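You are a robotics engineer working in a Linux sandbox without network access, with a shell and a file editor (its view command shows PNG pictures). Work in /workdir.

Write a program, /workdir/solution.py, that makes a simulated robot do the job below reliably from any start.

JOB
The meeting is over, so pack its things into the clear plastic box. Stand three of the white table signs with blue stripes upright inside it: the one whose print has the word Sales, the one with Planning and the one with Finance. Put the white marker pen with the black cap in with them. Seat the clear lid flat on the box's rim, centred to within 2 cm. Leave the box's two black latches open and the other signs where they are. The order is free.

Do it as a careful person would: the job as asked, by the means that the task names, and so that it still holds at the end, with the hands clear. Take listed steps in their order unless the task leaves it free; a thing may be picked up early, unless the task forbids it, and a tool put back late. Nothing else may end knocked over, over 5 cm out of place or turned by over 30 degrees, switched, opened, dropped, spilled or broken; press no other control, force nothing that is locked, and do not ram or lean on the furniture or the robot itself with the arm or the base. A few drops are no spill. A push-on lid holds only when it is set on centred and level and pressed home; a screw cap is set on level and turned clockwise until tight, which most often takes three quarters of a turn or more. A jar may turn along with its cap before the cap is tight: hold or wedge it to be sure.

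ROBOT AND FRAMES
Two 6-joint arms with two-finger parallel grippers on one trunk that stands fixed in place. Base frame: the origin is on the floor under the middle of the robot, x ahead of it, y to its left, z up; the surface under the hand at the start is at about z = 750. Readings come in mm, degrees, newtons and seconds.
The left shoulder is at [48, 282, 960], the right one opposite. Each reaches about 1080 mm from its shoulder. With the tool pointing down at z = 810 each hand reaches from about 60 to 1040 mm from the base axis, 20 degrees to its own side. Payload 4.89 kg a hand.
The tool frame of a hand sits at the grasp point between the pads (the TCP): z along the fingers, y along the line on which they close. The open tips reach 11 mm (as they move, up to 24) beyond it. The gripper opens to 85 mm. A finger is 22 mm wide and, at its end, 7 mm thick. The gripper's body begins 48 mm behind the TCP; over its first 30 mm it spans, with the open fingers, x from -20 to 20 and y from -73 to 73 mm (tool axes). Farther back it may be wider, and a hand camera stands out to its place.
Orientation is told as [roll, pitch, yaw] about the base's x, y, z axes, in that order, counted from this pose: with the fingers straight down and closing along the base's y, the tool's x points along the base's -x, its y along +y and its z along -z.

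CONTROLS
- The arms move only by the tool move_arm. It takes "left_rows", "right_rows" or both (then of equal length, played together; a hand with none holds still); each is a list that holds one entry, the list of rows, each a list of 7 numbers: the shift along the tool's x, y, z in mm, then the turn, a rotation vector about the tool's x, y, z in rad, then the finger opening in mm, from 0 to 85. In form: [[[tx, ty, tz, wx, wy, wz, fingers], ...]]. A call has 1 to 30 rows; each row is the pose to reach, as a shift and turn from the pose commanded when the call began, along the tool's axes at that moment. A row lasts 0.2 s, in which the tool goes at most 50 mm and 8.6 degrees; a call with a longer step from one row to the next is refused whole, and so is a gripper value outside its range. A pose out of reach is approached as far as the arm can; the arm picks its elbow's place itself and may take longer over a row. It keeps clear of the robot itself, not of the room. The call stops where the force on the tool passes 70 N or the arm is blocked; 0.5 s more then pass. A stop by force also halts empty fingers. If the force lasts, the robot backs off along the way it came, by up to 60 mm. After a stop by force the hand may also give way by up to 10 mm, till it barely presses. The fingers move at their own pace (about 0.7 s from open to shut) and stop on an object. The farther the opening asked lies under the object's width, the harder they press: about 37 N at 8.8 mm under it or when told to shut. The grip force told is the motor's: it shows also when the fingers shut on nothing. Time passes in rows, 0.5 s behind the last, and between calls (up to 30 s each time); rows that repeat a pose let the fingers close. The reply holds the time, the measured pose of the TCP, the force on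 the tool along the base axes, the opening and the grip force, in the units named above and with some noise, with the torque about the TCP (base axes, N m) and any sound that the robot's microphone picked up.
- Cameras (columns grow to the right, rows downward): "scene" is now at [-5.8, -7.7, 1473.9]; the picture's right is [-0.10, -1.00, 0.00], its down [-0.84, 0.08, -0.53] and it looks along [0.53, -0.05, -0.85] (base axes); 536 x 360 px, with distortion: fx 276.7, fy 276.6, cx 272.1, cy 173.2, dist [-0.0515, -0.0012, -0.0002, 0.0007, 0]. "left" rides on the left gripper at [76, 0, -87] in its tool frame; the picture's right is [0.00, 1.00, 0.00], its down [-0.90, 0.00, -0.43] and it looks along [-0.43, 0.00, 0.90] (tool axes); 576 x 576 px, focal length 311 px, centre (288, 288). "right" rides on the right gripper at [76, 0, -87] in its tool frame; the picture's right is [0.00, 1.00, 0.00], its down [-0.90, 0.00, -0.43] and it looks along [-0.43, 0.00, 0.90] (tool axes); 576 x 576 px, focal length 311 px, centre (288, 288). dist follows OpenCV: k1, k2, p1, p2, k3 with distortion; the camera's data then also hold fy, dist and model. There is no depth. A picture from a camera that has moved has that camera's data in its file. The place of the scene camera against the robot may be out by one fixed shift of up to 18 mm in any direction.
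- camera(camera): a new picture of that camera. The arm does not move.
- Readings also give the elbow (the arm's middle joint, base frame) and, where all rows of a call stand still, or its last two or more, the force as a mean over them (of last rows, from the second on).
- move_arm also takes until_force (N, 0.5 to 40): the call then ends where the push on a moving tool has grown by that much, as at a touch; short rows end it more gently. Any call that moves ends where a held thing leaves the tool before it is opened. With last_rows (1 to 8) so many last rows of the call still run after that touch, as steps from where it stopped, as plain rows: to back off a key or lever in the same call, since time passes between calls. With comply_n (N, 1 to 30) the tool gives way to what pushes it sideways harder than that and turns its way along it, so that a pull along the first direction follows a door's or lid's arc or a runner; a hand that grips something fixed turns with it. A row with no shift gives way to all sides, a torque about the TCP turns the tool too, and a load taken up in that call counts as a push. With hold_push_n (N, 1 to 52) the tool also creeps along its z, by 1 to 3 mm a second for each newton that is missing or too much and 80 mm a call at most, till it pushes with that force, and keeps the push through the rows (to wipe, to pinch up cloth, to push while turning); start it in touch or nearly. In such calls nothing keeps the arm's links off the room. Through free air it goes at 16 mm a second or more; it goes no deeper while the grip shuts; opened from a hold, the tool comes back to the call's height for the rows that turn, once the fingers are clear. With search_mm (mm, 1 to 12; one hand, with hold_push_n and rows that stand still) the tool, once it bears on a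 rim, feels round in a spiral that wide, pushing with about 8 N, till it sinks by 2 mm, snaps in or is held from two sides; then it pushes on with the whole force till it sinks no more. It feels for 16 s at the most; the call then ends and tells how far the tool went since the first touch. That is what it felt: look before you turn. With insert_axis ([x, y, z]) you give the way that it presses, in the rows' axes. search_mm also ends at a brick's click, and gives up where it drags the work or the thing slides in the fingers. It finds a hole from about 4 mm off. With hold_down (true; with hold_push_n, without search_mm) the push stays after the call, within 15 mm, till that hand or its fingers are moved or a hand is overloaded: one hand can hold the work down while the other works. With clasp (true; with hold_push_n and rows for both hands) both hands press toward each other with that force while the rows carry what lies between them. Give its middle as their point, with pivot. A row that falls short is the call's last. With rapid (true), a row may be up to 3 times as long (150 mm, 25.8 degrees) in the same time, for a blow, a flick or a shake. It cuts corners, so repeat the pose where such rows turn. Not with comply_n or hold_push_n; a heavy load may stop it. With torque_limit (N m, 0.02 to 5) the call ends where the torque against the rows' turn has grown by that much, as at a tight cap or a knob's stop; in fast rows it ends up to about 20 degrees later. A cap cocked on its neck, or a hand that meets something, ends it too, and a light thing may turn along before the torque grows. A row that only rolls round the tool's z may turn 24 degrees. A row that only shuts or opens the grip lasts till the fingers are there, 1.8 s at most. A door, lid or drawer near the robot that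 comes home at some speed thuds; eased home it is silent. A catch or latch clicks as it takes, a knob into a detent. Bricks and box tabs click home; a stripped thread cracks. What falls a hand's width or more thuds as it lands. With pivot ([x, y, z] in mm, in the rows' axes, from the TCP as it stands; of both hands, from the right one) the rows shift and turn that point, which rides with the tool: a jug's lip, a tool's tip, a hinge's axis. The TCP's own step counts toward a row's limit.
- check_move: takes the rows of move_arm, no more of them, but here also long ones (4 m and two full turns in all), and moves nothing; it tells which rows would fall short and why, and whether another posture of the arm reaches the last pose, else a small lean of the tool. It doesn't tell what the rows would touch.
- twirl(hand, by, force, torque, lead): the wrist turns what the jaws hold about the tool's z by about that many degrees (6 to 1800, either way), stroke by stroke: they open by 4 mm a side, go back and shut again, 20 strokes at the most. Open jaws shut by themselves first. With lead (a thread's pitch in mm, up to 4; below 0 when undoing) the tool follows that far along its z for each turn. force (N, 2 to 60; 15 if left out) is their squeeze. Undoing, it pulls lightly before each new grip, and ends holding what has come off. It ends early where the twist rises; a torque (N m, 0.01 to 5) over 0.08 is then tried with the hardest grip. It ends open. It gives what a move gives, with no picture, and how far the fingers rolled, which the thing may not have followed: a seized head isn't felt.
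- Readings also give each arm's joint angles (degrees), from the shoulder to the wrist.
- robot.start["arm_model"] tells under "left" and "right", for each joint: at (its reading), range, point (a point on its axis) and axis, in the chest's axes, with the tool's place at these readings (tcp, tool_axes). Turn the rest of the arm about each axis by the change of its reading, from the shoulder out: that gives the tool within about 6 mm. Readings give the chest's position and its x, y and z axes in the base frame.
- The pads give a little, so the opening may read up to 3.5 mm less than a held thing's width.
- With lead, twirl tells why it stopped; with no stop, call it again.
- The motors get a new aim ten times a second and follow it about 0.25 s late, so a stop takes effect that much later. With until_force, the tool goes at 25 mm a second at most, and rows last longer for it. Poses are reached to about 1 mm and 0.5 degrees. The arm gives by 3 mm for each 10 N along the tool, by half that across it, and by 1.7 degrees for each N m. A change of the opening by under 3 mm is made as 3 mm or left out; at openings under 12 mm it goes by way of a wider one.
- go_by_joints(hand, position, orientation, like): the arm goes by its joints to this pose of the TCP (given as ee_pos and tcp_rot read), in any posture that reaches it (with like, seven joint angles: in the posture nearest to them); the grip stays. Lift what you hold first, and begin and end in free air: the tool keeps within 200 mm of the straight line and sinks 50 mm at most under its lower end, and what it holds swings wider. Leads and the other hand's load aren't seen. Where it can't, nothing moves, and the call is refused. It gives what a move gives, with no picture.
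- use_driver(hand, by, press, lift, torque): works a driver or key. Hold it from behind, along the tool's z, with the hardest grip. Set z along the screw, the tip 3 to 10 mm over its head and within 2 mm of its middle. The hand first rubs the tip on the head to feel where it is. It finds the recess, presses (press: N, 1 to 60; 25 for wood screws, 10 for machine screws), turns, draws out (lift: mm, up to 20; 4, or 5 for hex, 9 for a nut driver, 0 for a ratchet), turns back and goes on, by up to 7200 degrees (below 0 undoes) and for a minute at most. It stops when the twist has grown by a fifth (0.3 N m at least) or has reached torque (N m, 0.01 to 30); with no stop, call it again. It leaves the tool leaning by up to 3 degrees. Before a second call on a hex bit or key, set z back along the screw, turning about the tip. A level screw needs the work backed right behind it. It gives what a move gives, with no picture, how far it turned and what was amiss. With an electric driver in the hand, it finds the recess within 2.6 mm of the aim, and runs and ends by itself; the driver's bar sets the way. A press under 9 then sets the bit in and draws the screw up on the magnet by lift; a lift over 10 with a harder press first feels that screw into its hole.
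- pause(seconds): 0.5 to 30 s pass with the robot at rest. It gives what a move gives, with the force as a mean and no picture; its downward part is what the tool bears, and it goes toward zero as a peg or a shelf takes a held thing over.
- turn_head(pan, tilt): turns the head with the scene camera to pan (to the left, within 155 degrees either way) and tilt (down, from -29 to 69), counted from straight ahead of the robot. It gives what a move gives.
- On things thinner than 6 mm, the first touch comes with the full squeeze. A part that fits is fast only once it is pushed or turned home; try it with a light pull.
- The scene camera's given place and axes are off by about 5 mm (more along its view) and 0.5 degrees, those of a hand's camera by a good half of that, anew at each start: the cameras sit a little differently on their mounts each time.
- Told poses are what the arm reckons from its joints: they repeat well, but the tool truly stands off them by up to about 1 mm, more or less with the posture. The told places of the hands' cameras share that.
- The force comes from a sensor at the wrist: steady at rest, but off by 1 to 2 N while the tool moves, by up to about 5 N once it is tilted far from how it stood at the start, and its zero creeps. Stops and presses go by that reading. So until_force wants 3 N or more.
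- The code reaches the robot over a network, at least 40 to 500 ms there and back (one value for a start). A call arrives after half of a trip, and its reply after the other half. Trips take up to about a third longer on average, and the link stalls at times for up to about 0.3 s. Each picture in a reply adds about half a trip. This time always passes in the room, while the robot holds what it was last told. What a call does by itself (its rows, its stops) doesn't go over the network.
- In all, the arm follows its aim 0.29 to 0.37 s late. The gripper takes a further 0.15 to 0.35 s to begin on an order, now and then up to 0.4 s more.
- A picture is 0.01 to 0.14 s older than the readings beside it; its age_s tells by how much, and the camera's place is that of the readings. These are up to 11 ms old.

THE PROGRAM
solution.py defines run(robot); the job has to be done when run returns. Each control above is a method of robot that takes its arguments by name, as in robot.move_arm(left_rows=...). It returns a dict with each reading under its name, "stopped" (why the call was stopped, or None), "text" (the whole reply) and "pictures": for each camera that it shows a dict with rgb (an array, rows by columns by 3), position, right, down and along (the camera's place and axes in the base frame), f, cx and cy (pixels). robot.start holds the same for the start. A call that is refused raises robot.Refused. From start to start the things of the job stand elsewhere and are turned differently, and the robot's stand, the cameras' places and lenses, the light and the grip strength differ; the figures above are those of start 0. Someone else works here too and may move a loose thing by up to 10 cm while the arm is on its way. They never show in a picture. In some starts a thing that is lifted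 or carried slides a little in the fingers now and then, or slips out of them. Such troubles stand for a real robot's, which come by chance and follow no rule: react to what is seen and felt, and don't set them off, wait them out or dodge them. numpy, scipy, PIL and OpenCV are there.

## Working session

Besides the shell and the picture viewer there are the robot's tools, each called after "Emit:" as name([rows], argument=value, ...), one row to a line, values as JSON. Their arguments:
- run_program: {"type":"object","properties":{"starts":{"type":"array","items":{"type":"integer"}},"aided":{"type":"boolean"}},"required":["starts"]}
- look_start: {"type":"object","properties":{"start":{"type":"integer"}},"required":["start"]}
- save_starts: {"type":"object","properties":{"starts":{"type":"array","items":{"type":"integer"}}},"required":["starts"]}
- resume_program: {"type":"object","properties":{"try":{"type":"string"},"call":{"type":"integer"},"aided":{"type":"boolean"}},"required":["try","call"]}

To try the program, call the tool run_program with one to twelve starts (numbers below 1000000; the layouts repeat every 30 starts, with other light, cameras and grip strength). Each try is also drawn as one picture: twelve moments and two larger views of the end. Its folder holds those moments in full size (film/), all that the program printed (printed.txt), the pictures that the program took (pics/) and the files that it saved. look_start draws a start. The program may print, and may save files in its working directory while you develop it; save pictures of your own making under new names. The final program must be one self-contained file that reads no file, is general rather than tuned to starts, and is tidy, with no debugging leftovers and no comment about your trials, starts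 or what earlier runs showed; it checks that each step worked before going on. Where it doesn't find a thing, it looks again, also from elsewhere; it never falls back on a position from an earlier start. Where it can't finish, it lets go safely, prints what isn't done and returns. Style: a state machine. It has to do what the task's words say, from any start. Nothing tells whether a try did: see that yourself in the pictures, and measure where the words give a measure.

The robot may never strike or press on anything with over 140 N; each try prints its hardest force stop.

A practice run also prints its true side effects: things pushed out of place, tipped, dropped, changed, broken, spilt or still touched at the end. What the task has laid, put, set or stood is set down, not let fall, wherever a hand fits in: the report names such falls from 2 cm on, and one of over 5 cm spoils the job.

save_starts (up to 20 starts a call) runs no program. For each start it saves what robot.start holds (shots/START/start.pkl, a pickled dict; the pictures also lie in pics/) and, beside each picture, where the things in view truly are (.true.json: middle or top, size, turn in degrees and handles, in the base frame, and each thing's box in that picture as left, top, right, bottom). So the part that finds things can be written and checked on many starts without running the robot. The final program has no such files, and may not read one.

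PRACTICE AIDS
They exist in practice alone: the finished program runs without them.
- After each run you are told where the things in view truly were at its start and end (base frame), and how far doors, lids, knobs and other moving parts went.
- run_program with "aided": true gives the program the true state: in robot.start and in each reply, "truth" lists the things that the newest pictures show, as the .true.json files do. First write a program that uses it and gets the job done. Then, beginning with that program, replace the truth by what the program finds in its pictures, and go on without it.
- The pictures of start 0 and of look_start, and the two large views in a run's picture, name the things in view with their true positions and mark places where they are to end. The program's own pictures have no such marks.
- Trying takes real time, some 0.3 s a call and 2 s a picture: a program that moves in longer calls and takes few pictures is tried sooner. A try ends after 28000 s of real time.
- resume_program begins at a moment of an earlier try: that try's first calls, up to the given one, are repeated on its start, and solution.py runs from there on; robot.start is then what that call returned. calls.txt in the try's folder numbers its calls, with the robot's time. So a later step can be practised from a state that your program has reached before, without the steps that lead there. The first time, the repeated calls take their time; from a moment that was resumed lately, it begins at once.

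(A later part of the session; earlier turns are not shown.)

Emit:
run_program(starts=[95,96,97,98,99,100,101,102,103,104,105,106])

```text
start 95: the program ran to its end; ended at 513 s after 219 calls; force stops 0; side effects: none; picture: runs/046_start95/film.png
truly, at the start (base frame, mm): table sign middle [689.0, -400.0, 804.0], turned -88.0 degrees; storage box top [519.0, 171.0, 754.0], turned -89.0 degrees; table sign middle [522.0, -560.0, 804.0], turned 161.0 degrees; table sign middle [260.0, 169.0, 804.0], turned -71.0 degrees; marker pen middle [458.0, 480.0, 759.0], turned -90.0 degrees; clear box lid middle [415.0, -245.0, 758.0], turned 8.0 degrees; rim of the clear storage box top [519.0, 171.0, 881.0], turned -89.0 degrees; left latch of the clear box middle [517.0, 379.0, 860.0], turned to 158.0 degrees (shut 0.0, open 158.0); right latch of the clear box middle [521.0, -37.0, 860.0], turned to 158.0 degrees (shut 0.0, open 158.0); clear storage box middle [519.0, 171.0, 822.0], turned -89.0 degrees; power bank middle [796.0, -441.0, 917.0], turned -133.0 degrees; earbud case lid middle [745.0, -512.0, 937.0], turned to -0.0 degrees (shut 0.0, open 100.0)
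truly, at the end (base frame, mm): table sign middle [507.0, 210.0, 808.0], turned -90.0 degrees; storage box top [509.0, 173.0, 754.0], turned -90.0 degrees; table sign middle [444.0, 208.0, 808.0], turned -90.0 degrees; table sign middle [572.0, 206.0, 808.0], turned -90.0 degrees; marker pen middle [499.0, 64.0, 764.0], turned -89.0 degrees; clear box lid middle [510.0, 173.0, 889.0], turned -90.0 degrees; rim of the clear storage box top [509.0, 173.0, 881.0], turned -90.0 degrees; left latch of the clear box middle [507.0, 381.0, 860.0], turned to 158.0 degrees (shut 0.0, open 158.0); earbud case lid middle [745.0, -512.0, 937.0], turned to -0.0 degrees (shut 0.0, open 100.0); earbud case middle [745.0, -512.0, 916.0], turned -70.0 degrees; table sign middle [600.0, 650.0, 804.0], turned -76.0 degrees
truly, parts that move: left latch of the clear box turns from 0 (shut) to 158 (open) degrees: 158 at the start, 158 to 158 on the way, 158 at the end; right latch of the clear box turns from 0 (shut) to 158 (open) degrees: 158 at the start, 158 to 158 on the way, 158 at the end; earbud case lid turns from 0 (shut) to 100 (open) degrees: -0 at the start, -0 to -0 on the way, -0 at the end; canister flap turns from 0 (shut) to 130 (open) degrees: -0 at the start, -0 to -0 on the way, -0 at the end; right cable flap turns from 0 (shut) to 100 (open) degrees: -0 at the start, -0 to -0 on the way, -0 at the end; right pedestal top drawer slides from 0 (shut) to 360 (open) mm: 0 at the start, 0 to 0 on the way, 0 at the end
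All is packed and the lid is seated.

start 96: the program ran to its end; ended at 432 s after 215 calls; force stops 0; side effects: none; picture: runs/046_start96/film.png
truly, at the start (base frame, mm): table sign middle [776.0, -338.0, 804.0], turned -108.0 degrees; storage box top [628.0, 130.0, 754.0], turned -96.0 degrees; table sign middle [330.0, -632.0, 804.0], turned 142.0 degrees; table sign middle [335.0, 204.0, 804.0], turned 170.0 degrees; marker pen middle [508.0, 430.0, 759.0], turned -90.0 degrees; clear box lid middle [480.0, -310.0, 758.0], turned 8.0 degrees; rim of the clear storage box top [628.0, 130.0, 881.0], turned -96.0 degrees; left latch of the clear box middle [651.0, 337.0, 860.0], turned to 158.0 degrees (shut 0.0, open 158.0); right latch of the clear box middle [606.0, -77.0, 860.0], turned to 158.0 degrees (shut 0.0, open 158.0); clear storage box middle [628.0, 130.0, 822.0], turned -96.0 degrees; black marker pen cap middle [561.0, 430.0, 760.0], turned -90.0 degrees
truly, at the end (base frame, mm): table sign middle [624.0, 166.0, 808.0], turned -96.0 degrees; storage box top [620.0, 131.0, 754.0], turned -96.0 degrees; table sign middle [686.0, 143.0, 808.0], turned -97.0 degrees; table sign middle [558.0, 173.0, 808.0], turned 84.0 degrees; marker pen middle [598.0, 25.0, 764.0], turned -96.0 degrees; clear box lid middle [622.0, 132.0, 889.0], turned 84.0 degrees; rim of the clear storage box top [620.0, 131.0, 881.0], turned -96.0 degrees; left latch of the clear box middle [643.0, 338.0, 860.0], turned to 158.0 degrees (shut 0.0, open 158.0); table sign middle [650.0, 600.0, 804.0], turned -76.0 degrees; earbud case lid middle [795.0, -562.0, 937.0], turned to -0.0 degrees (shut 0.0, open 100.0)
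truly, parts that move: left latch of the clear box turns from 0 (shut) to 158 (open) degrees: 158 at the start, 158 to 158 on the way, 158 at the end; right latch of the clear box turns from 0 (shut) to 158 (open) degrees: 158 at the start, 158 to 158 on the way, 158 at the end; earbud case lid turns from 0 (shut) to 100 (open) degrees: -0 at the start, -0 to -0 on the way, -0 at the end; canister flap turns from 0 (shut) to 130 (open) degrees: -0 at the start, -0 to -0 on the way, -0 at the end; right cable flap turns from 0 (shut) to 100 (open) degrees: -0 at the start, -0 to -0 on the way, -0 at the end; right pedestal top drawer slides from 0 (shut) to 360 (open) mm: 0 at the start, 0 to 0 on the way, 0 at the end; drawer key turns from 0 (shut) to 90 (open) degrees: 90 at the start, 90 to 90 on the way, 90 at the end
All is packed and the lid is seated.

start 97: the program ran to its end; ended at 429 s after 211 calls; force stops 0; side effects: none; picture: runs/046_start97/film.png
truly, at the start (base frame, mm): table sign middle [818.0, -140.0, 804.0], turned 96.0 degrees; storage box top [619.0, 122.0, 754.0], turned -89.0 degrees; table sign middle [605.0, -711.0, 804.0], turned 67.0 degrees; table sign middle [401.0, 1.0, 804.0], turned -107.0 degrees; marker pen middle [558.0, 430.0, 759.0], turned -90.0 degrees; clear box lid middle [480.0, -295.0, 758.0], turned 8.0 degrees; rim of the clear storage box top [619.0, 122.0, 881.0], turned -89.0 degrees; clear storage box middle [619.0, 122.0, 822.0], turned -89.0 degrees; left latch of the clear box middle [617.0, 330.0, 860.0], turned to 158.0 degrees (shut 0.0, open 158.0); right latch of the clear box middle [621.0, -87.0, 860.0], turned to 158.0 degrees (shut 0.0, open 158.0); earbud case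 lid middle [846.0, -561.0, 937.0], turned to -0.0 degrees (shut 0.0, open 100.0); earbud case middle [846.0, -561.0, 916.0], turned -70.0 degrees; power bank middle [896.0, -491.0, 917.0], turned -133.0 degrees; canister flap middle [956.0, -541.0, 1032.0], turned to -0.0 degrees (shut 0.0, open 130.0)
truly, at the end (base frame, mm): table sign middle [612.0, 157.0, 808.0], turned 90.0 degrees; storage box top [611.0, 122.0, 754.0], turned -90.0 degrees; table sign middle [676.0, 158.0, 808.0], turned 90.0 degrees; table sign middle [548.0, 157.0, 808.0], turned -90.0 degrees; marker pen middle [602.0, 32.0, 764.0], turned -90.0 degrees; clear box lid middle [612.0, 123.0, 889.0], turned 90.0 degrees; rim of the clear storage box top [611.0, 122.0, 881.0], turned -90.0 degrees; left latch of the clear box middle [610.0, 330.0, 860.0], turned to 158.0 degrees (shut 0.0, open 158.0)
truly, parts that move: left latch of the clear box turns from 0 (shut) to 158 (open) degrees: 158 at the start, 158 to 158 on the way, 158 at the end; right latch of the clear box turns from 0 (shut) to 158 (open) degrees: 158 at the start, 158 to 158 on the way, 158 at the end; earbud case lid turns from 0 (shut) to 100 (open) degrees: -0 at the start, -0 to -0 on the way, -0 at the end; canister flap turns from 0 (shut) to 130 (open) degrees: -0 at the start, -0 to -0 on the way, -0 at the end; right cable flap turns from 0 (shut) to 100 (open) degrees: -0 at the start, -0 to -0 on the way, -0 at the end; right pedestal top drawer slides from 0 (shut) to 360 (open) mm: 0 at the start, 0 to 0 on the way, 0 at the end
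All is packed and the lid is seated.

start 98: the program ran to its end; ended at 574 s after 290 calls; force stops 0; side effects: none; picture: runs/046_start98/film.png
truly, at the start (base frame, mm): table sign middle [834.0, -198.0, 804.0], turned 102.0 degrees; storage box top [647.0, 196.0, 754.0], turned 113.0 degrees; table sign middle [559.0, -557.0, 804.0], turned 153.0 degrees; table sign middle [361.0, 42.0, 804.0], turned -102.0 degrees; marker pen middle [558.0, 480.0, 759.0], turned -90.0 degrees; clear box lid middle [530.0, -260.0, 758.0], turned 8.0 degrees; rim of the clear storage box top [647.0, 196.0, 881.0], turned 113.0 degrees; right latch of the clear box middle [565.0, 387.0, 860.0], turned to 158.0 degrees (shut 0.0, open 158.0); clear storage box middle [647.0, 196.0, 822.0], turned 113.0 degrees; black marker pen cap middle [611.0, 480.0, 760.0], turned -90.0 degrees
truly, at the end (base frame, mm): table sign middle [566.0, 198.0, 808.0], turned 113.0 degrees; storage box top [639.0, 193.0, 754.0], turned 113.0 degrees; table sign middle [698.0, 218.0, 808.0], turned 113.0 degrees; table sign middle [626.0, 225.0, 808.0], turned -67.0 degrees; marker pen middle [677.0, 81.0, 764.0], turned 113.0 degrees; clear box lid middle [641.0, 193.0, 889.0], turned 113.0 degrees; rim of the clear storage box top [639.0, 193.0, 881.0], turned 113.0 degrees; right latch of the clear box middle [558.0, 384.0, 860.0], turned to 158.0 degrees (shut 0.0, open 158.0)
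truly, parts that move: right latch of the clear box turns from 0 (shut) to 158 (open) degrees: 158 at the start, 158 to 158 on the way, 158 at the end; left latch of the clear box turns from 0 (shut) to 158 (open) degrees: 158 at the start, 158 to 158 on the way, 158 at the end; earbud case lid turns from 0 (shut) to 100 (open) degrees: -0 at the start, -0 to -0 on the way, -0 at the end; canister flap turns from 0 (shut) to 130 (open) degrees: -0 at the start, -0 to -0 on the way, -0 at the end; right cable flap turns from 0 (shut) to 100 (open) degrees: -0 at the start, -0 to -0 on the way, -0 at the end; right pedestal top drawer slides from 0 (shut) to 360 (open) mm: 0 at the start, 0 to 0 on the way, 0 at the end; drawer key turns from 0 (shut) to 90 (open) degrees: 90 at the start, 90 to 90 on the way, 90 at the end
Setback in TAKE: the Planning slipped out of the fingers
Setback in CARRY: the lid slipped out of the fingers
All is packed and the lid is seated.

start 99: the program ran to its end; ended at 588 s after 282 calls; force stops 0; side effects: none; picture: runs/046_start99/film.png
truly, at the start (base frame, mm): table sign middle [761.0, -330.0, 804.0], turned -67.0 degrees; storage box top [608.0, 160.0, 754.0], turned 107.0 degrees; table sign middle [497.0, -627.0, 804.0], turned 130.0 degrees; table sign middle [279.0, -11.0, 804.0], turned -99.0 degrees; marker pen middle [508.0, 430.0, 759.0], turned -90.0 degrees; clear box lid middle [418.0, -314.0, 758.0], turned 8.0 degrees; rim of the clear storage box top [608.0, 160.0, 881.0], turned 107.0 degrees; right latch of the clear box middle [546.0, 358.0, 860.0], turned to 158.0 degrees (shut 0.0, open 158.0); clear storage box middle [608.0, 160.0, 822.0], turned 107.0 degrees; left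 latch of the clear box middle [670.0, -39.0, 860.0], turned to 158.0 degrees (shut 0.0, open 158.0)
truly, at the end (base frame, mm): table sign middle [609.0, 124.0, 808.0], turned -72.0 degrees; storage box top [599.0, 158.0, 754.0], turned 108.0 degrees; table sign middle [670.0, 143.0, 808.0], turned 107.0 degrees; table sign middle [548.0, 105.0, 808.0], turned -72.0 degrees; marker pen middle [554.0, 260.0, 764.0], turned 107.0 degrees; clear box lid middle [601.0, 159.0, 889.0], turned 108.0 degrees; rim of the clear storage box top [599.0, 158.0, 881.0], turned 108.0 degrees; right latch of the clear box middle [536.0, 356.0, 860.0], turned to 158.0 degrees (shut 0.0, open 158.0); table sign middle [650.0, 600.0, 804.0], turned -76.0 degrees; earbud case lid middle [795.0, -562.0, 937.0], turned to -0.0 degrees (shut 0.0, open 100.0)
truly, parts that move: right latch of the clear box turns from 0 (shut) to 158 (open) degrees: 158 at the start, 158 to 158 on the way, 158 at the end; left latch of the clear box turns from 0 (shut) to 158 (open) degrees: 158 at the start, 158 to 158 on the way, 158 at the end; earbud case lid turns from 0 (shut) to 100 (open) degrees: -0 at the start, -0 to -0 on the way, -0 at the end; canister flap turns from 0 (shut) to 130 (open) degrees: -0 at the start, -0 to -0 on the way, -0 at the end; right cable flap turns from 0 (shut) to 100 (open) degrees: -0 at the start, -0 to -0 on the way, -0 at the end; drawer key turns from 0 (shut) to 90 (open) degrees: 90 at the start, 90 to 90 on the way, 90 at the end; right pedestal top drawer slides from 0 (shut) to 360 (open) mm: 0 at the start, 0 to 0 on the way, 0 at the end
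Setback in TAKE: the Planning slipped out of the fingers
Setback in CARRY: the lid slipped out of the fingers
All is packed and the lid is seated.

start 100: the program ran to its end; ended at 493 s after 215 calls; force stops 0; side effects: none; picture: runs/046_start100/film.png
truly, at the start (base frame, mm): table sign middle [784.0, 6.0, 804.0], turned 99.0 degrees; storage box top [569.0, 221.0, 754.0], turned -89.0 degrees; table sign middle [519.0, -482.0, 804.0], turned 66.0 degrees; table sign middle [289.0, 141.0, 804.0], turned -87.0 degrees; marker pen middle [508.0, 530.0, 759.0], turned -90.0 degrees; clear box lid middle [429.0, -179.0, 758.0], turned 8.0 degrees; rim of the clear storage box top [569.0, 221.0, 881.0], turned -89.0 degrees; right latch of the clear box middle [571.0, 13.0, 860.0], turned to 158.0 degrees (shut 0.0, open 158.0); left latch of the clear box middle [567.0, 430.0, 860.0], turned to 158.0 degrees (shut 0.0, open 158.0); clear storage box middle [569.0, 221.0, 822.0], turned -89.0 degrees
truly, at the end (base frame, mm): table sign middle [562.0, 255.0, 808.0], turned 90.0 degrees; storage box top [563.0, 220.0, 754.0], turned -90.0 degrees; table sign middle [500.0, 256.0, 808.0], turned 90.0 degrees; table sign middle [628.0, 256.0, 808.0], turned -90.0 degrees; marker pen middle [554.0, 107.0, 764.0], turned -90.0 degrees; clear box lid middle [564.0, 219.0, 889.0], turned -90.0 degrees; rim of the clear storage box top [563.0, 220.0, 881.0], turned -90.0 degrees; left latch of the clear box middle [561.0, 428.0, 860.0], turned to 158.0 degrees (shut 0.0, open 158.0)
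truly, parts that move: right latch of the clear box turns from 0 (shut) to 158 (open) degrees: 158 at the start, 158 to 158 on the way, 158 at the end; left latch of the clear box turns from 0 (shut) to 158 (open) degrees: 158 at the start, 158 to 158 on the way, 158 at the end; earbud case lid turns from 0 (shut) to 100 (open) degrees: -0 at the start, -0 to -0 on the way, -0 at the end; canister flap turns from 0 (shut) to 130 (open) degrees: -0 at the start, -0 to -0 on the way, -0 at the end; right cable flap turns from 0 (shut) to 100 (open) degrees: -0 at the start, -0 to -0 on the way, -0 at the end; right pedestal top drawer slides from 0 (shut) to 360 (open) mm: 0 at the start, 0 to 0 on the way, 0 at the end; drawer key turns from 0 (shut) to 90 (open) degrees: 90 at the start, 90 to 90 on the way, 90 at the end
All is packed and the lid is seated.

start 101: the program ran to its end; ended at 527 s after 234 calls; force stops 0; side effects: none; picture: runs/046_start101/film.png
truly, at the start (base frame, mm): table sign middle [746.0, -240.0, 804.0], turned -72.0 degrees; storage box top [519.0, 221.0, 754.0], turned -89.0 degrees; table sign middle [355.0, -584.0, 804.0], turned -65.0 degrees; table sign middle [293.0, 280.0, 804.0], turned 80.0 degrees; marker pen middle [458.0, 530.0, 759.0], turned -90.0 degrees; clear box lid middle [430.0, -210.0, 758.0], turned 8.0 degrees; rim of the clear storage box top [519.0, 221.0, 881.0], turned -89.0 degrees; left latch of the clear box middle [517.0, 429.0, 860.0], turned to 158.0 degrees (shut 0.0, open 158.0); right latch of the clear box middle [521.0, 13.0, 860.0], turned to 158.0 degrees (shut 0.0, open 158.0); clear storage box middle [519.0, 221.0, 822.0], turned -89.0 degrees
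truly, at the end (base frame, mm): table sign middle [516.0, 187.0, 808.0], turned -90.0 degrees; storage box top [513.0, 222.0, 754.0], turned -90.0 degrees; table sign middle [452.0, 188.0, 808.0], turned -90.0 degrees; table sign middle [579.0, 188.0, 808.0], turned 91.0 degrees; marker pen middle [503.0, 332.0, 764.0], turned 90.0 degrees; clear box lid middle [514.0, 223.0, 889.0], turned 90.0 degrees; rim of the clear storage box top [513.0, 222.0, 881.0], turned -90.0 degrees; left latch of the clear box middle [512.0, 430.0, 860.0], turned to 158.0 degrees (shut 0.0, open 158.0); earbud case lid middle [745.0, -462.0, 937.0], turned to -0.0 degrees (shut 0.0, open 100.0); earbud case middle [745.0, -462.0, 916.0], turned -70.0 degrees; table sign middle [600.0, 700.0, 804.0], turned -76.0 degrees
truly, parts that move: left latch of the clear box turns from 0 (shut) to 158 (open) degrees: 158 at the start, 158 to 158 on the way, 158 at the end; right latch of the clear box turns from 0 (shut) to 158 (open) degrees: 158 at the start, 158 to 158 on the way, 158 at the end; earbud case lid turns from 0 (shut) to 100 (open) degrees: -0 at the start, -0 to -0 on the way, -0 at the end; canister flap turns from 0 (shut) to 130 (open) degrees: -0 at the start, -0 to -0 on the way, -0 at the end; right cable flap turns from 0 (shut) to 100 (open) degrees: -0 at the start, -0 to -0 on the way, -0 at the end; right pedestal top drawer slides from 0 (shut) to 360 (open) mm: 0 at the start, 0 to 0 on the way, 0 at the end
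All is packed and the lid is seated.

start 102: the program ran to its end; ended at 431 s after 212 calls; force stops 0; side effects: none; picture: runs/046_start102/film.png
truly, at the start (base frame, mm): table sign middle [837.0, -146.0, 804.0], turned 102.0 degrees; storage box top [619.0, 121.0, 754.0], turned -89.0 degrees; table sign middle [692.0, -636.0, 804.0], turned 60.0 degrees; table sign middle [375.0, 53.0, 804.0], turned -113.0 degrees; marker pen middle [558.0, 430.0, 759.0], turned -90.0 degrees; clear box lid middle [467.0, -337.0, 758.0], turned 8.0 degrees; rim of the clear storage box top [619.0, 121.0, 881.0], turned -89.0 degrees; right latch of the clear box middle [621.0, -87.0, 860.0], turned to 158.0 degrees (shut 0.0, open 158.0); left latch of the clear box middle [617.0, 329.0, 860.0], turned to 158.0 degrees (shut 0.0, open 158.0); clear storage box middle [619.0, 121.0, 822.0], turned -89.0 degrees
truly, at the end (base frame, mm): table sign middle [550.0, 155.0, 808.0], turned 90.0 degrees; storage box top [613.0, 121.0, 754.0], turned -90.0 degrees; table sign middle [615.0, 155.0, 808.0], turned 90.0 degrees; table sign middle [678.0, 156.0, 808.0], turned -90.0 degrees; marker pen middle [604.0, 3.0, 764.0], turned 90.0 degrees; clear box lid middle [614.0, 121.0, 889.0], turned 90.0 degrees; rim of the clear storage box top [613.0, 121.0, 881.0], turned -90.0 degrees; left latch of the clear box middle [612.0, 329.0, 860.0], turned to 158.0 degrees (shut 0.0, open 158.0)
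truly, parts that move: right latch of the clear box turns from 0 (shut) to 158 (open) degrees: 158 at the start, 158 to 158 on the way, 158 at the end; left latch of the clear box turns from 0 (shut) to 158 (open) degrees: 158 at the start, 158 to 158 on the way, 158 at the end; earbud case lid turns from 0 (shut) to 100 (open) degrees: -0 at the start, -0 to -0 on the way, -0 at the end; right cable flap turns from 0 (shut) to 100 (open) degrees: -0 at the start, -0 to -0 on the way, -0 at the end; right pedestal top drawer slides from 0 (shut) to 360 (open) mm: 0 at the start, 0 to 0 on the way, 0 at the end
All is packed and the lid is seated.

start 103: the program ran to its end; ended at 422 s after 218 calls; force stops 0; side effects: none; picture: runs/046_start103/film.png
truly, at the start (base frame, mm): table sign middle [761.0, -330.0, 804.0], turned -67.0 degrees; storage box top [569.0, 121.0, 754.0], turned -89.0 degrees; table sign middle [464.0, -573.0, 804.0], turned -162.0 degrees; table sign middle [326.0, 187.0, 804.0], turned -107.0 degrees; marker pen middle [508.0, 430.0, 759.0], turned -90.0 degrees; clear box lid middle [429.0, -303.0, 758.0], turned 8.0 degrees; rim of the clear storage box top [569.0, 121.0, 881.0], turned -89.0 degrees; left latch of the clear box middle [567.0, 329.0, 860.0], turned to 158.0 degrees (shut 0.0, open 158.0); right latch of the clear box middle [571.0, -87.0, 860.0], turned to 158.0 degrees (shut 0.0, open 158.0); clear storage box middle [569.0, 121.0, 822.0], turned -89.0 degrees
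truly, at the end (base frame, mm): table sign middle [562.0, 158.0, 808.0], turned -89.0 degrees; storage box top [561.0, 123.0, 754.0], turned -89.0 degrees; table sign middle [626.0, 157.0, 808.0], turned -90.0 degrees; table sign middle [495.0, 157.0, 808.0], turned -90.0 degrees; marker pen middle [552.0, 31.0, 764.0], turned -90.0 degrees; clear box lid middle [563.0, 124.0, 889.0], turned 91.0 degrees; rim of the clear storage box top [561.0, 123.0, 881.0], turned -89.0 degrees; left latch of the clear box middle [559.0, 331.0, 860.0], turned to 158.0 degrees (shut 0.0, open 158.0); table sign middle [650.0, 600.0, 804.0], turned -76.0 degrees
truly, parts that move: left latch of the clear box turns from 0 (shut) to 158 (open) degrees: 158 at the start, 158 to 158 on the way, 158 at the end; right latch of the clear box turns from 0 (shut) to 158 (open) degrees: 158 at the start, 158 to 158 on the way, 158 at the end; earbud case lid turns from 0 (shut) to 100 (open) degrees: -0 at the start, -0 to -0 on the way, -0 at the end; canister flap turns from 0 (shut) to 130 (open) degrees: -0 at the start, -0 to -0 on the way, -0 at the end; right cable flap turns from 0 (shut) to 100 (open) degrees: -0 at the start, -0 to -0 on the way, -0 at the end; right pedestal top drawer slides from 0 (shut) to 360 (open) mm: 0 at the start, 0 to 0 on the way, 0 at the end; drawer key turns from 0 (shut) to 90 (open) degrees: 90 at the start, 90 to 90 on the way, 90 at the end
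All is packed and the lid is seated.

start 104: the program ran to its end; ended at 453 s after 211 calls; force stops 0; side effects: none; picture: runs/046_start104/film.png
truly, at the start (base frame, mm): table sign middle [752.0, -350.0, 804.0], turned 99.0 degrees; storage box top [569.0, 121.0, 754.0], turned -89.0 degrees; table sign middle [441.0, -711.0, 804.0], turned 27.0 degrees; table sign middle [309.0, 146.0, 804.0], turned 62.0 degrees; marker pen middle [508.0, 430.0, 759.0], turned -90.0 degrees; clear box lid middle [410.0, -387.0, 758.0], turned 8.0 degrees; rim of the clear storage box top [569.0, 121.0, 881.0], turned -89.0 degrees; left latch of the clear box middle [567.0, 329.0, 860.0], turned to 158.0 degrees (shut 0.0, open 158.0); clear storage box middle [569.0, 121.0, 822.0], turned -89.0 degrees; earbud case lid middle [795.0, -562.0, 937.0], turned to -0.0 degrees (shut 0.0, open 100.0); power bank middle [846.0, -491.0, 917.0], turned -133.0 degrees; right latch of the clear box middle [571.0, -87.0, 860.0], turned to 158.0 degrees (shut 0.0, open 158.0); earbud case middle [795.0, -562.0, 916.0], turned -70.0 degrees; canister flap middle [906.0, -541.0, 1032.0], turned to -0.0 degrees (shut 0.0, open 130.0); yellow canister lid middle [905.0, -542.0, 1020.0], turned -123.0 degrees; wipes canister middle [905.0, -542.0, 963.0], turned -123.0 degrees
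truly, at the end (base frame, mm): table sign middle [565.0, 159.0, 808.0], turned 90.0 degrees; storage box top [563.0, 122.0, 754.0], turned -90.0 degrees; table sign middle [628.0, 158.0, 808.0], turned 91.0 degrees; table sign middle [499.0, 157.0, 808.0], turned 90.0 degrees; marker pen middle [555.0, 13.0, 764.0], turned -90.0 degrees; clear box lid middle [564.0, 124.0, 889.0], turned 90.0 degrees; rim of the clear storage box top [563.0, 122.0, 881.0], turned -90.0 degrees; left latch of the clear box middle [562.0, 330.0, 860.0], turned to 158.0 degrees (shut 0.0, open 158.0); table sign middle [650.0, 600.0, 804.0], turned -76.0 degrees; earbud case lid middle [795.0, -562.0, 937.0], turned to -0.0 degrees (shut 0.0, open 100.0)
truly, parts that move: left latch of the clear box turns from 0 (shut) to 158 (open) degrees: 158 at the start, 158 to 158 on the way, 158 at the end; earbud case lid turns from 0 (shut) to 100 (open) degrees: -0 at the start, -0 to -0 on the way, -0 at the end; right latch of the clear box turns from 0 (shut) to 158 (open) degrees: 158 at the start, 158 to 158 on the way, 158 at the end; canister flap turns from 0 (shut) to 130 (open) degrees: -0 at the start, -0 to -0 on the way, -0 at the end; right cable flap turns from 0 (shut) to 100 (open) degrees: -0 at the start, -0 to -0 on the way, -0 at the end; right pedestal top drawer slides from 0 (shut) to 360 (open) mm: 0 at the start, 0 to 0 on the way, 0 at the end
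All is packed and the lid is seated.

start 105: the program ran to its end; ended at 488 s after 218 calls; force stops 0; side effects: none; picture: runs/046_start105/film.png
truly, at the start (base frame, mm): table sign middle [761.0, -280.0, 804.0], turned -67.0 degrees; storage box top [562.0, 183.0, 754.0], turned -96.0 degrees; table sign middle [629.0, -634.0, 804.0], turned -171.0 degrees; table sign middle [314.0, 101.0, 804.0], turned -89.0 degrees; marker pen middle [508.0, 480.0, 759.0], turned -90.0 degrees; clear box lid middle [466.0, -230.0, 758.0], turned 8.0 degrees; rim of the clear storage box top [562.0, 183.0, 881.0], turned -96.0 degrees; clear storage box middle [562.0, 183.0, 822.0], turned -96.0 degrees; left latch of the clear box middle [582.0, 390.0, 860.0], turned to 158.0 degrees (shut 0.0, open 158.0); right latch of the clear box middle [542.0, -24.0, 860.0], turned to 158.0 degrees (shut 0.0, open 158.0); power bank middle [846.0, -441.0, 917.0], turned -133.0 degrees; earbud case lid middle [795.0, -512.0, 937.0], turned to -0.0 degrees (shut 0.0, open 100.0); earbud case middle [795.0, -512.0, 916.0], turned -70.0 degrees; black marker pen cap middle [561.0, 480.0, 760.0], turned -90.0 degrees
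truly, at the end (base frame, mm): table sign middle [559.0, 220.0, 808.0], turned -96.0 degrees; storage box top [555.0, 184.0, 754.0], turned -96.0 degrees; table sign middle [623.0, 212.0, 808.0], turned -96.0 degrees; table sign middle [496.0, 225.0, 808.0], turned -96.0 degrees; marker pen middle [535.0, 67.0, 764.0], turned 84.0 degrees; clear box lid middle [557.0, 184.0, 889.0], turned -96.0 degrees; rim of the clear storage box top [555.0, 184.0, 881.0], turned -96.0 degrees; left latch of the clear box middle [576.0, 391.0, 860.0], turned to 158.0 degrees (shut 0.0, open 158.0); table sign middle [650.0, 650.0, 804.0], turned -76.0 degrees
truly, parts that move: left latch of the clear box turns from 0 (shut) to 158 (open) degrees: 158 at the start, 158 to 158 on the way, 158 at the end; right latch of the clear box turns from 0 (shut) to 158 (open) degrees: 158 at the start, 158 to 158 on the way, 158 at the end; earbud case lid turns from 0 (shut) to 100 (open) degrees: -0 at the start, -0 to -0 on the way, -0 at the end; canister flap turns from 0 (shut) to 130 (open) degrees: -0 at the start, -0 to -0 on the way, -0 at the end; right cable flap turns from 0 (shut) to 100 (open) degrees: -0 at the start, -0 to -0 on the way, -0 at the end; right pedestal top drawer slides from 0 (shut) to 360 (open) mm: 0 at the start, 0 to 0 on the way, 0 at the end
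All is packed and the lid is seated.

start 106: the program ran to its end; ended at 433 s after 212 calls; force stops 0; side effects: none; picture: runs/046_start106/film.png
truly, at the start (base frame, mm): table sign middle [713.0, -364.0, 804.0], turned 86.0 degrees; storage box top [614.0, 192.0, 754.0], turned -96.0 degrees; table sign middle [429.0, -608.0, 804.0], turned 134.0 degrees; table sign middle [351.0, 100.0, 804.0], turned -94.0 degrees; marker pen middle [508.0, 480.0, 759.0], turned -90.0 degrees; clear box lid middle [410.0, -267.0, 758.0], turned 8.0 degrees; rim of the clear storage box top [614.0, 192.0, 881.0], turned -96.0 degrees; right latch of the clear box middle [591.0, -15.0, 860.0], turned to 158.0 degrees (shut 0.0, open 158.0); clear storage box middle [614.0, 192.0, 822.0], turned -96.0 degrees
truly, at the end (base frame, mm): table sign middle [611.0, 225.0, 808.0], turned 83.0 degrees; table sign middle [548.0, 234.0, 808.0], turned 84.0 degrees; table sign middle [676.0, 221.0, 808.0], turned -97.0 degrees; marker pen middle [584.0, 77.0, 764.0], turned 84.0 degrees; clear box lid middle [609.0, 193.0, 889.0], turned 84.0 degrees; rim of the clear storage box top [607.0, 193.0, 881.0], turned -96.0 degrees; left latch of the clear box middle [631.0, 399.0, 860.0], turned to 158.0 degrees (shut 0.0, open 158.0); table sign middle [650.0, 650.0, 804.0], turned -76.0 degrees
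truly, parts that move: right latch of the clear box turns from 0 (shut) to 158 (open) degrees: 158 at the start, 158 to 158 on the way, 158 at the end; left latch of the clear box turns from 0 (shut) to 158 (open) degrees: 158 at the start, 158 to 158 on the way, 158 at the end; earbud case lid turns from 0 (shut) to 100 (open) degrees: -0 at the start, -0 to -0 on the way, -0 at the end; canister flap turns from 0 (shut) to 130 (open) degrees: -0 at the start, -0 to -0 on the way, -0 at the end; drawer key turns from 0 (shut) to 90 (open) degrees: 90 at the start, 90 to 90 on the way, 90 at the end; right cable flap turns from 0 (shut) to 100 (open) degrees: -0 at the start, -0 to -0 on the way, -0 at the end; right pedestal top drawer slides from 0 (shut) to 360 (open) mm: 0 at the start, 0 to 0 on the way, 0 at the end
All is packed and the lid is seated.
```

```bash
cd /workdir && md5sum solution.py /tmp/final_a.py && wc -l solution.py && ls runs | tail -30
```

```text
79d53d20743b45cabab6afc4be199df4  solution.py
79d53d20743b45cabab6afc4be199df4  /tmp/final_a.py
1931 solution.py
040_start82
041_start81
042_start81
043_start81
044_start70
044_start81
045_start83
045_start84
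045_start85
045_start86
045_start87
045_start88
045_start89
045_start90
045_start91
045_start92
045_start93
045_start94
046_start100
046_start101
046_start102
046_start103
046_start104
046_start105
046_start106
046_start95
046_start96
046_start97
046_start98
046_start99
```

```bash
cd /workdir && ls runs/046_start98 && cat runs/046_start98/printed.txt | head -80
```

```text
calls.txt
film
film.png
pics
printed.txt
solution.py
Setback in TAKE: the Planning slipped out of the fingers
Setback in CARRY: the lid slipped out of the fingers
All is packed and the lid is seated.
```

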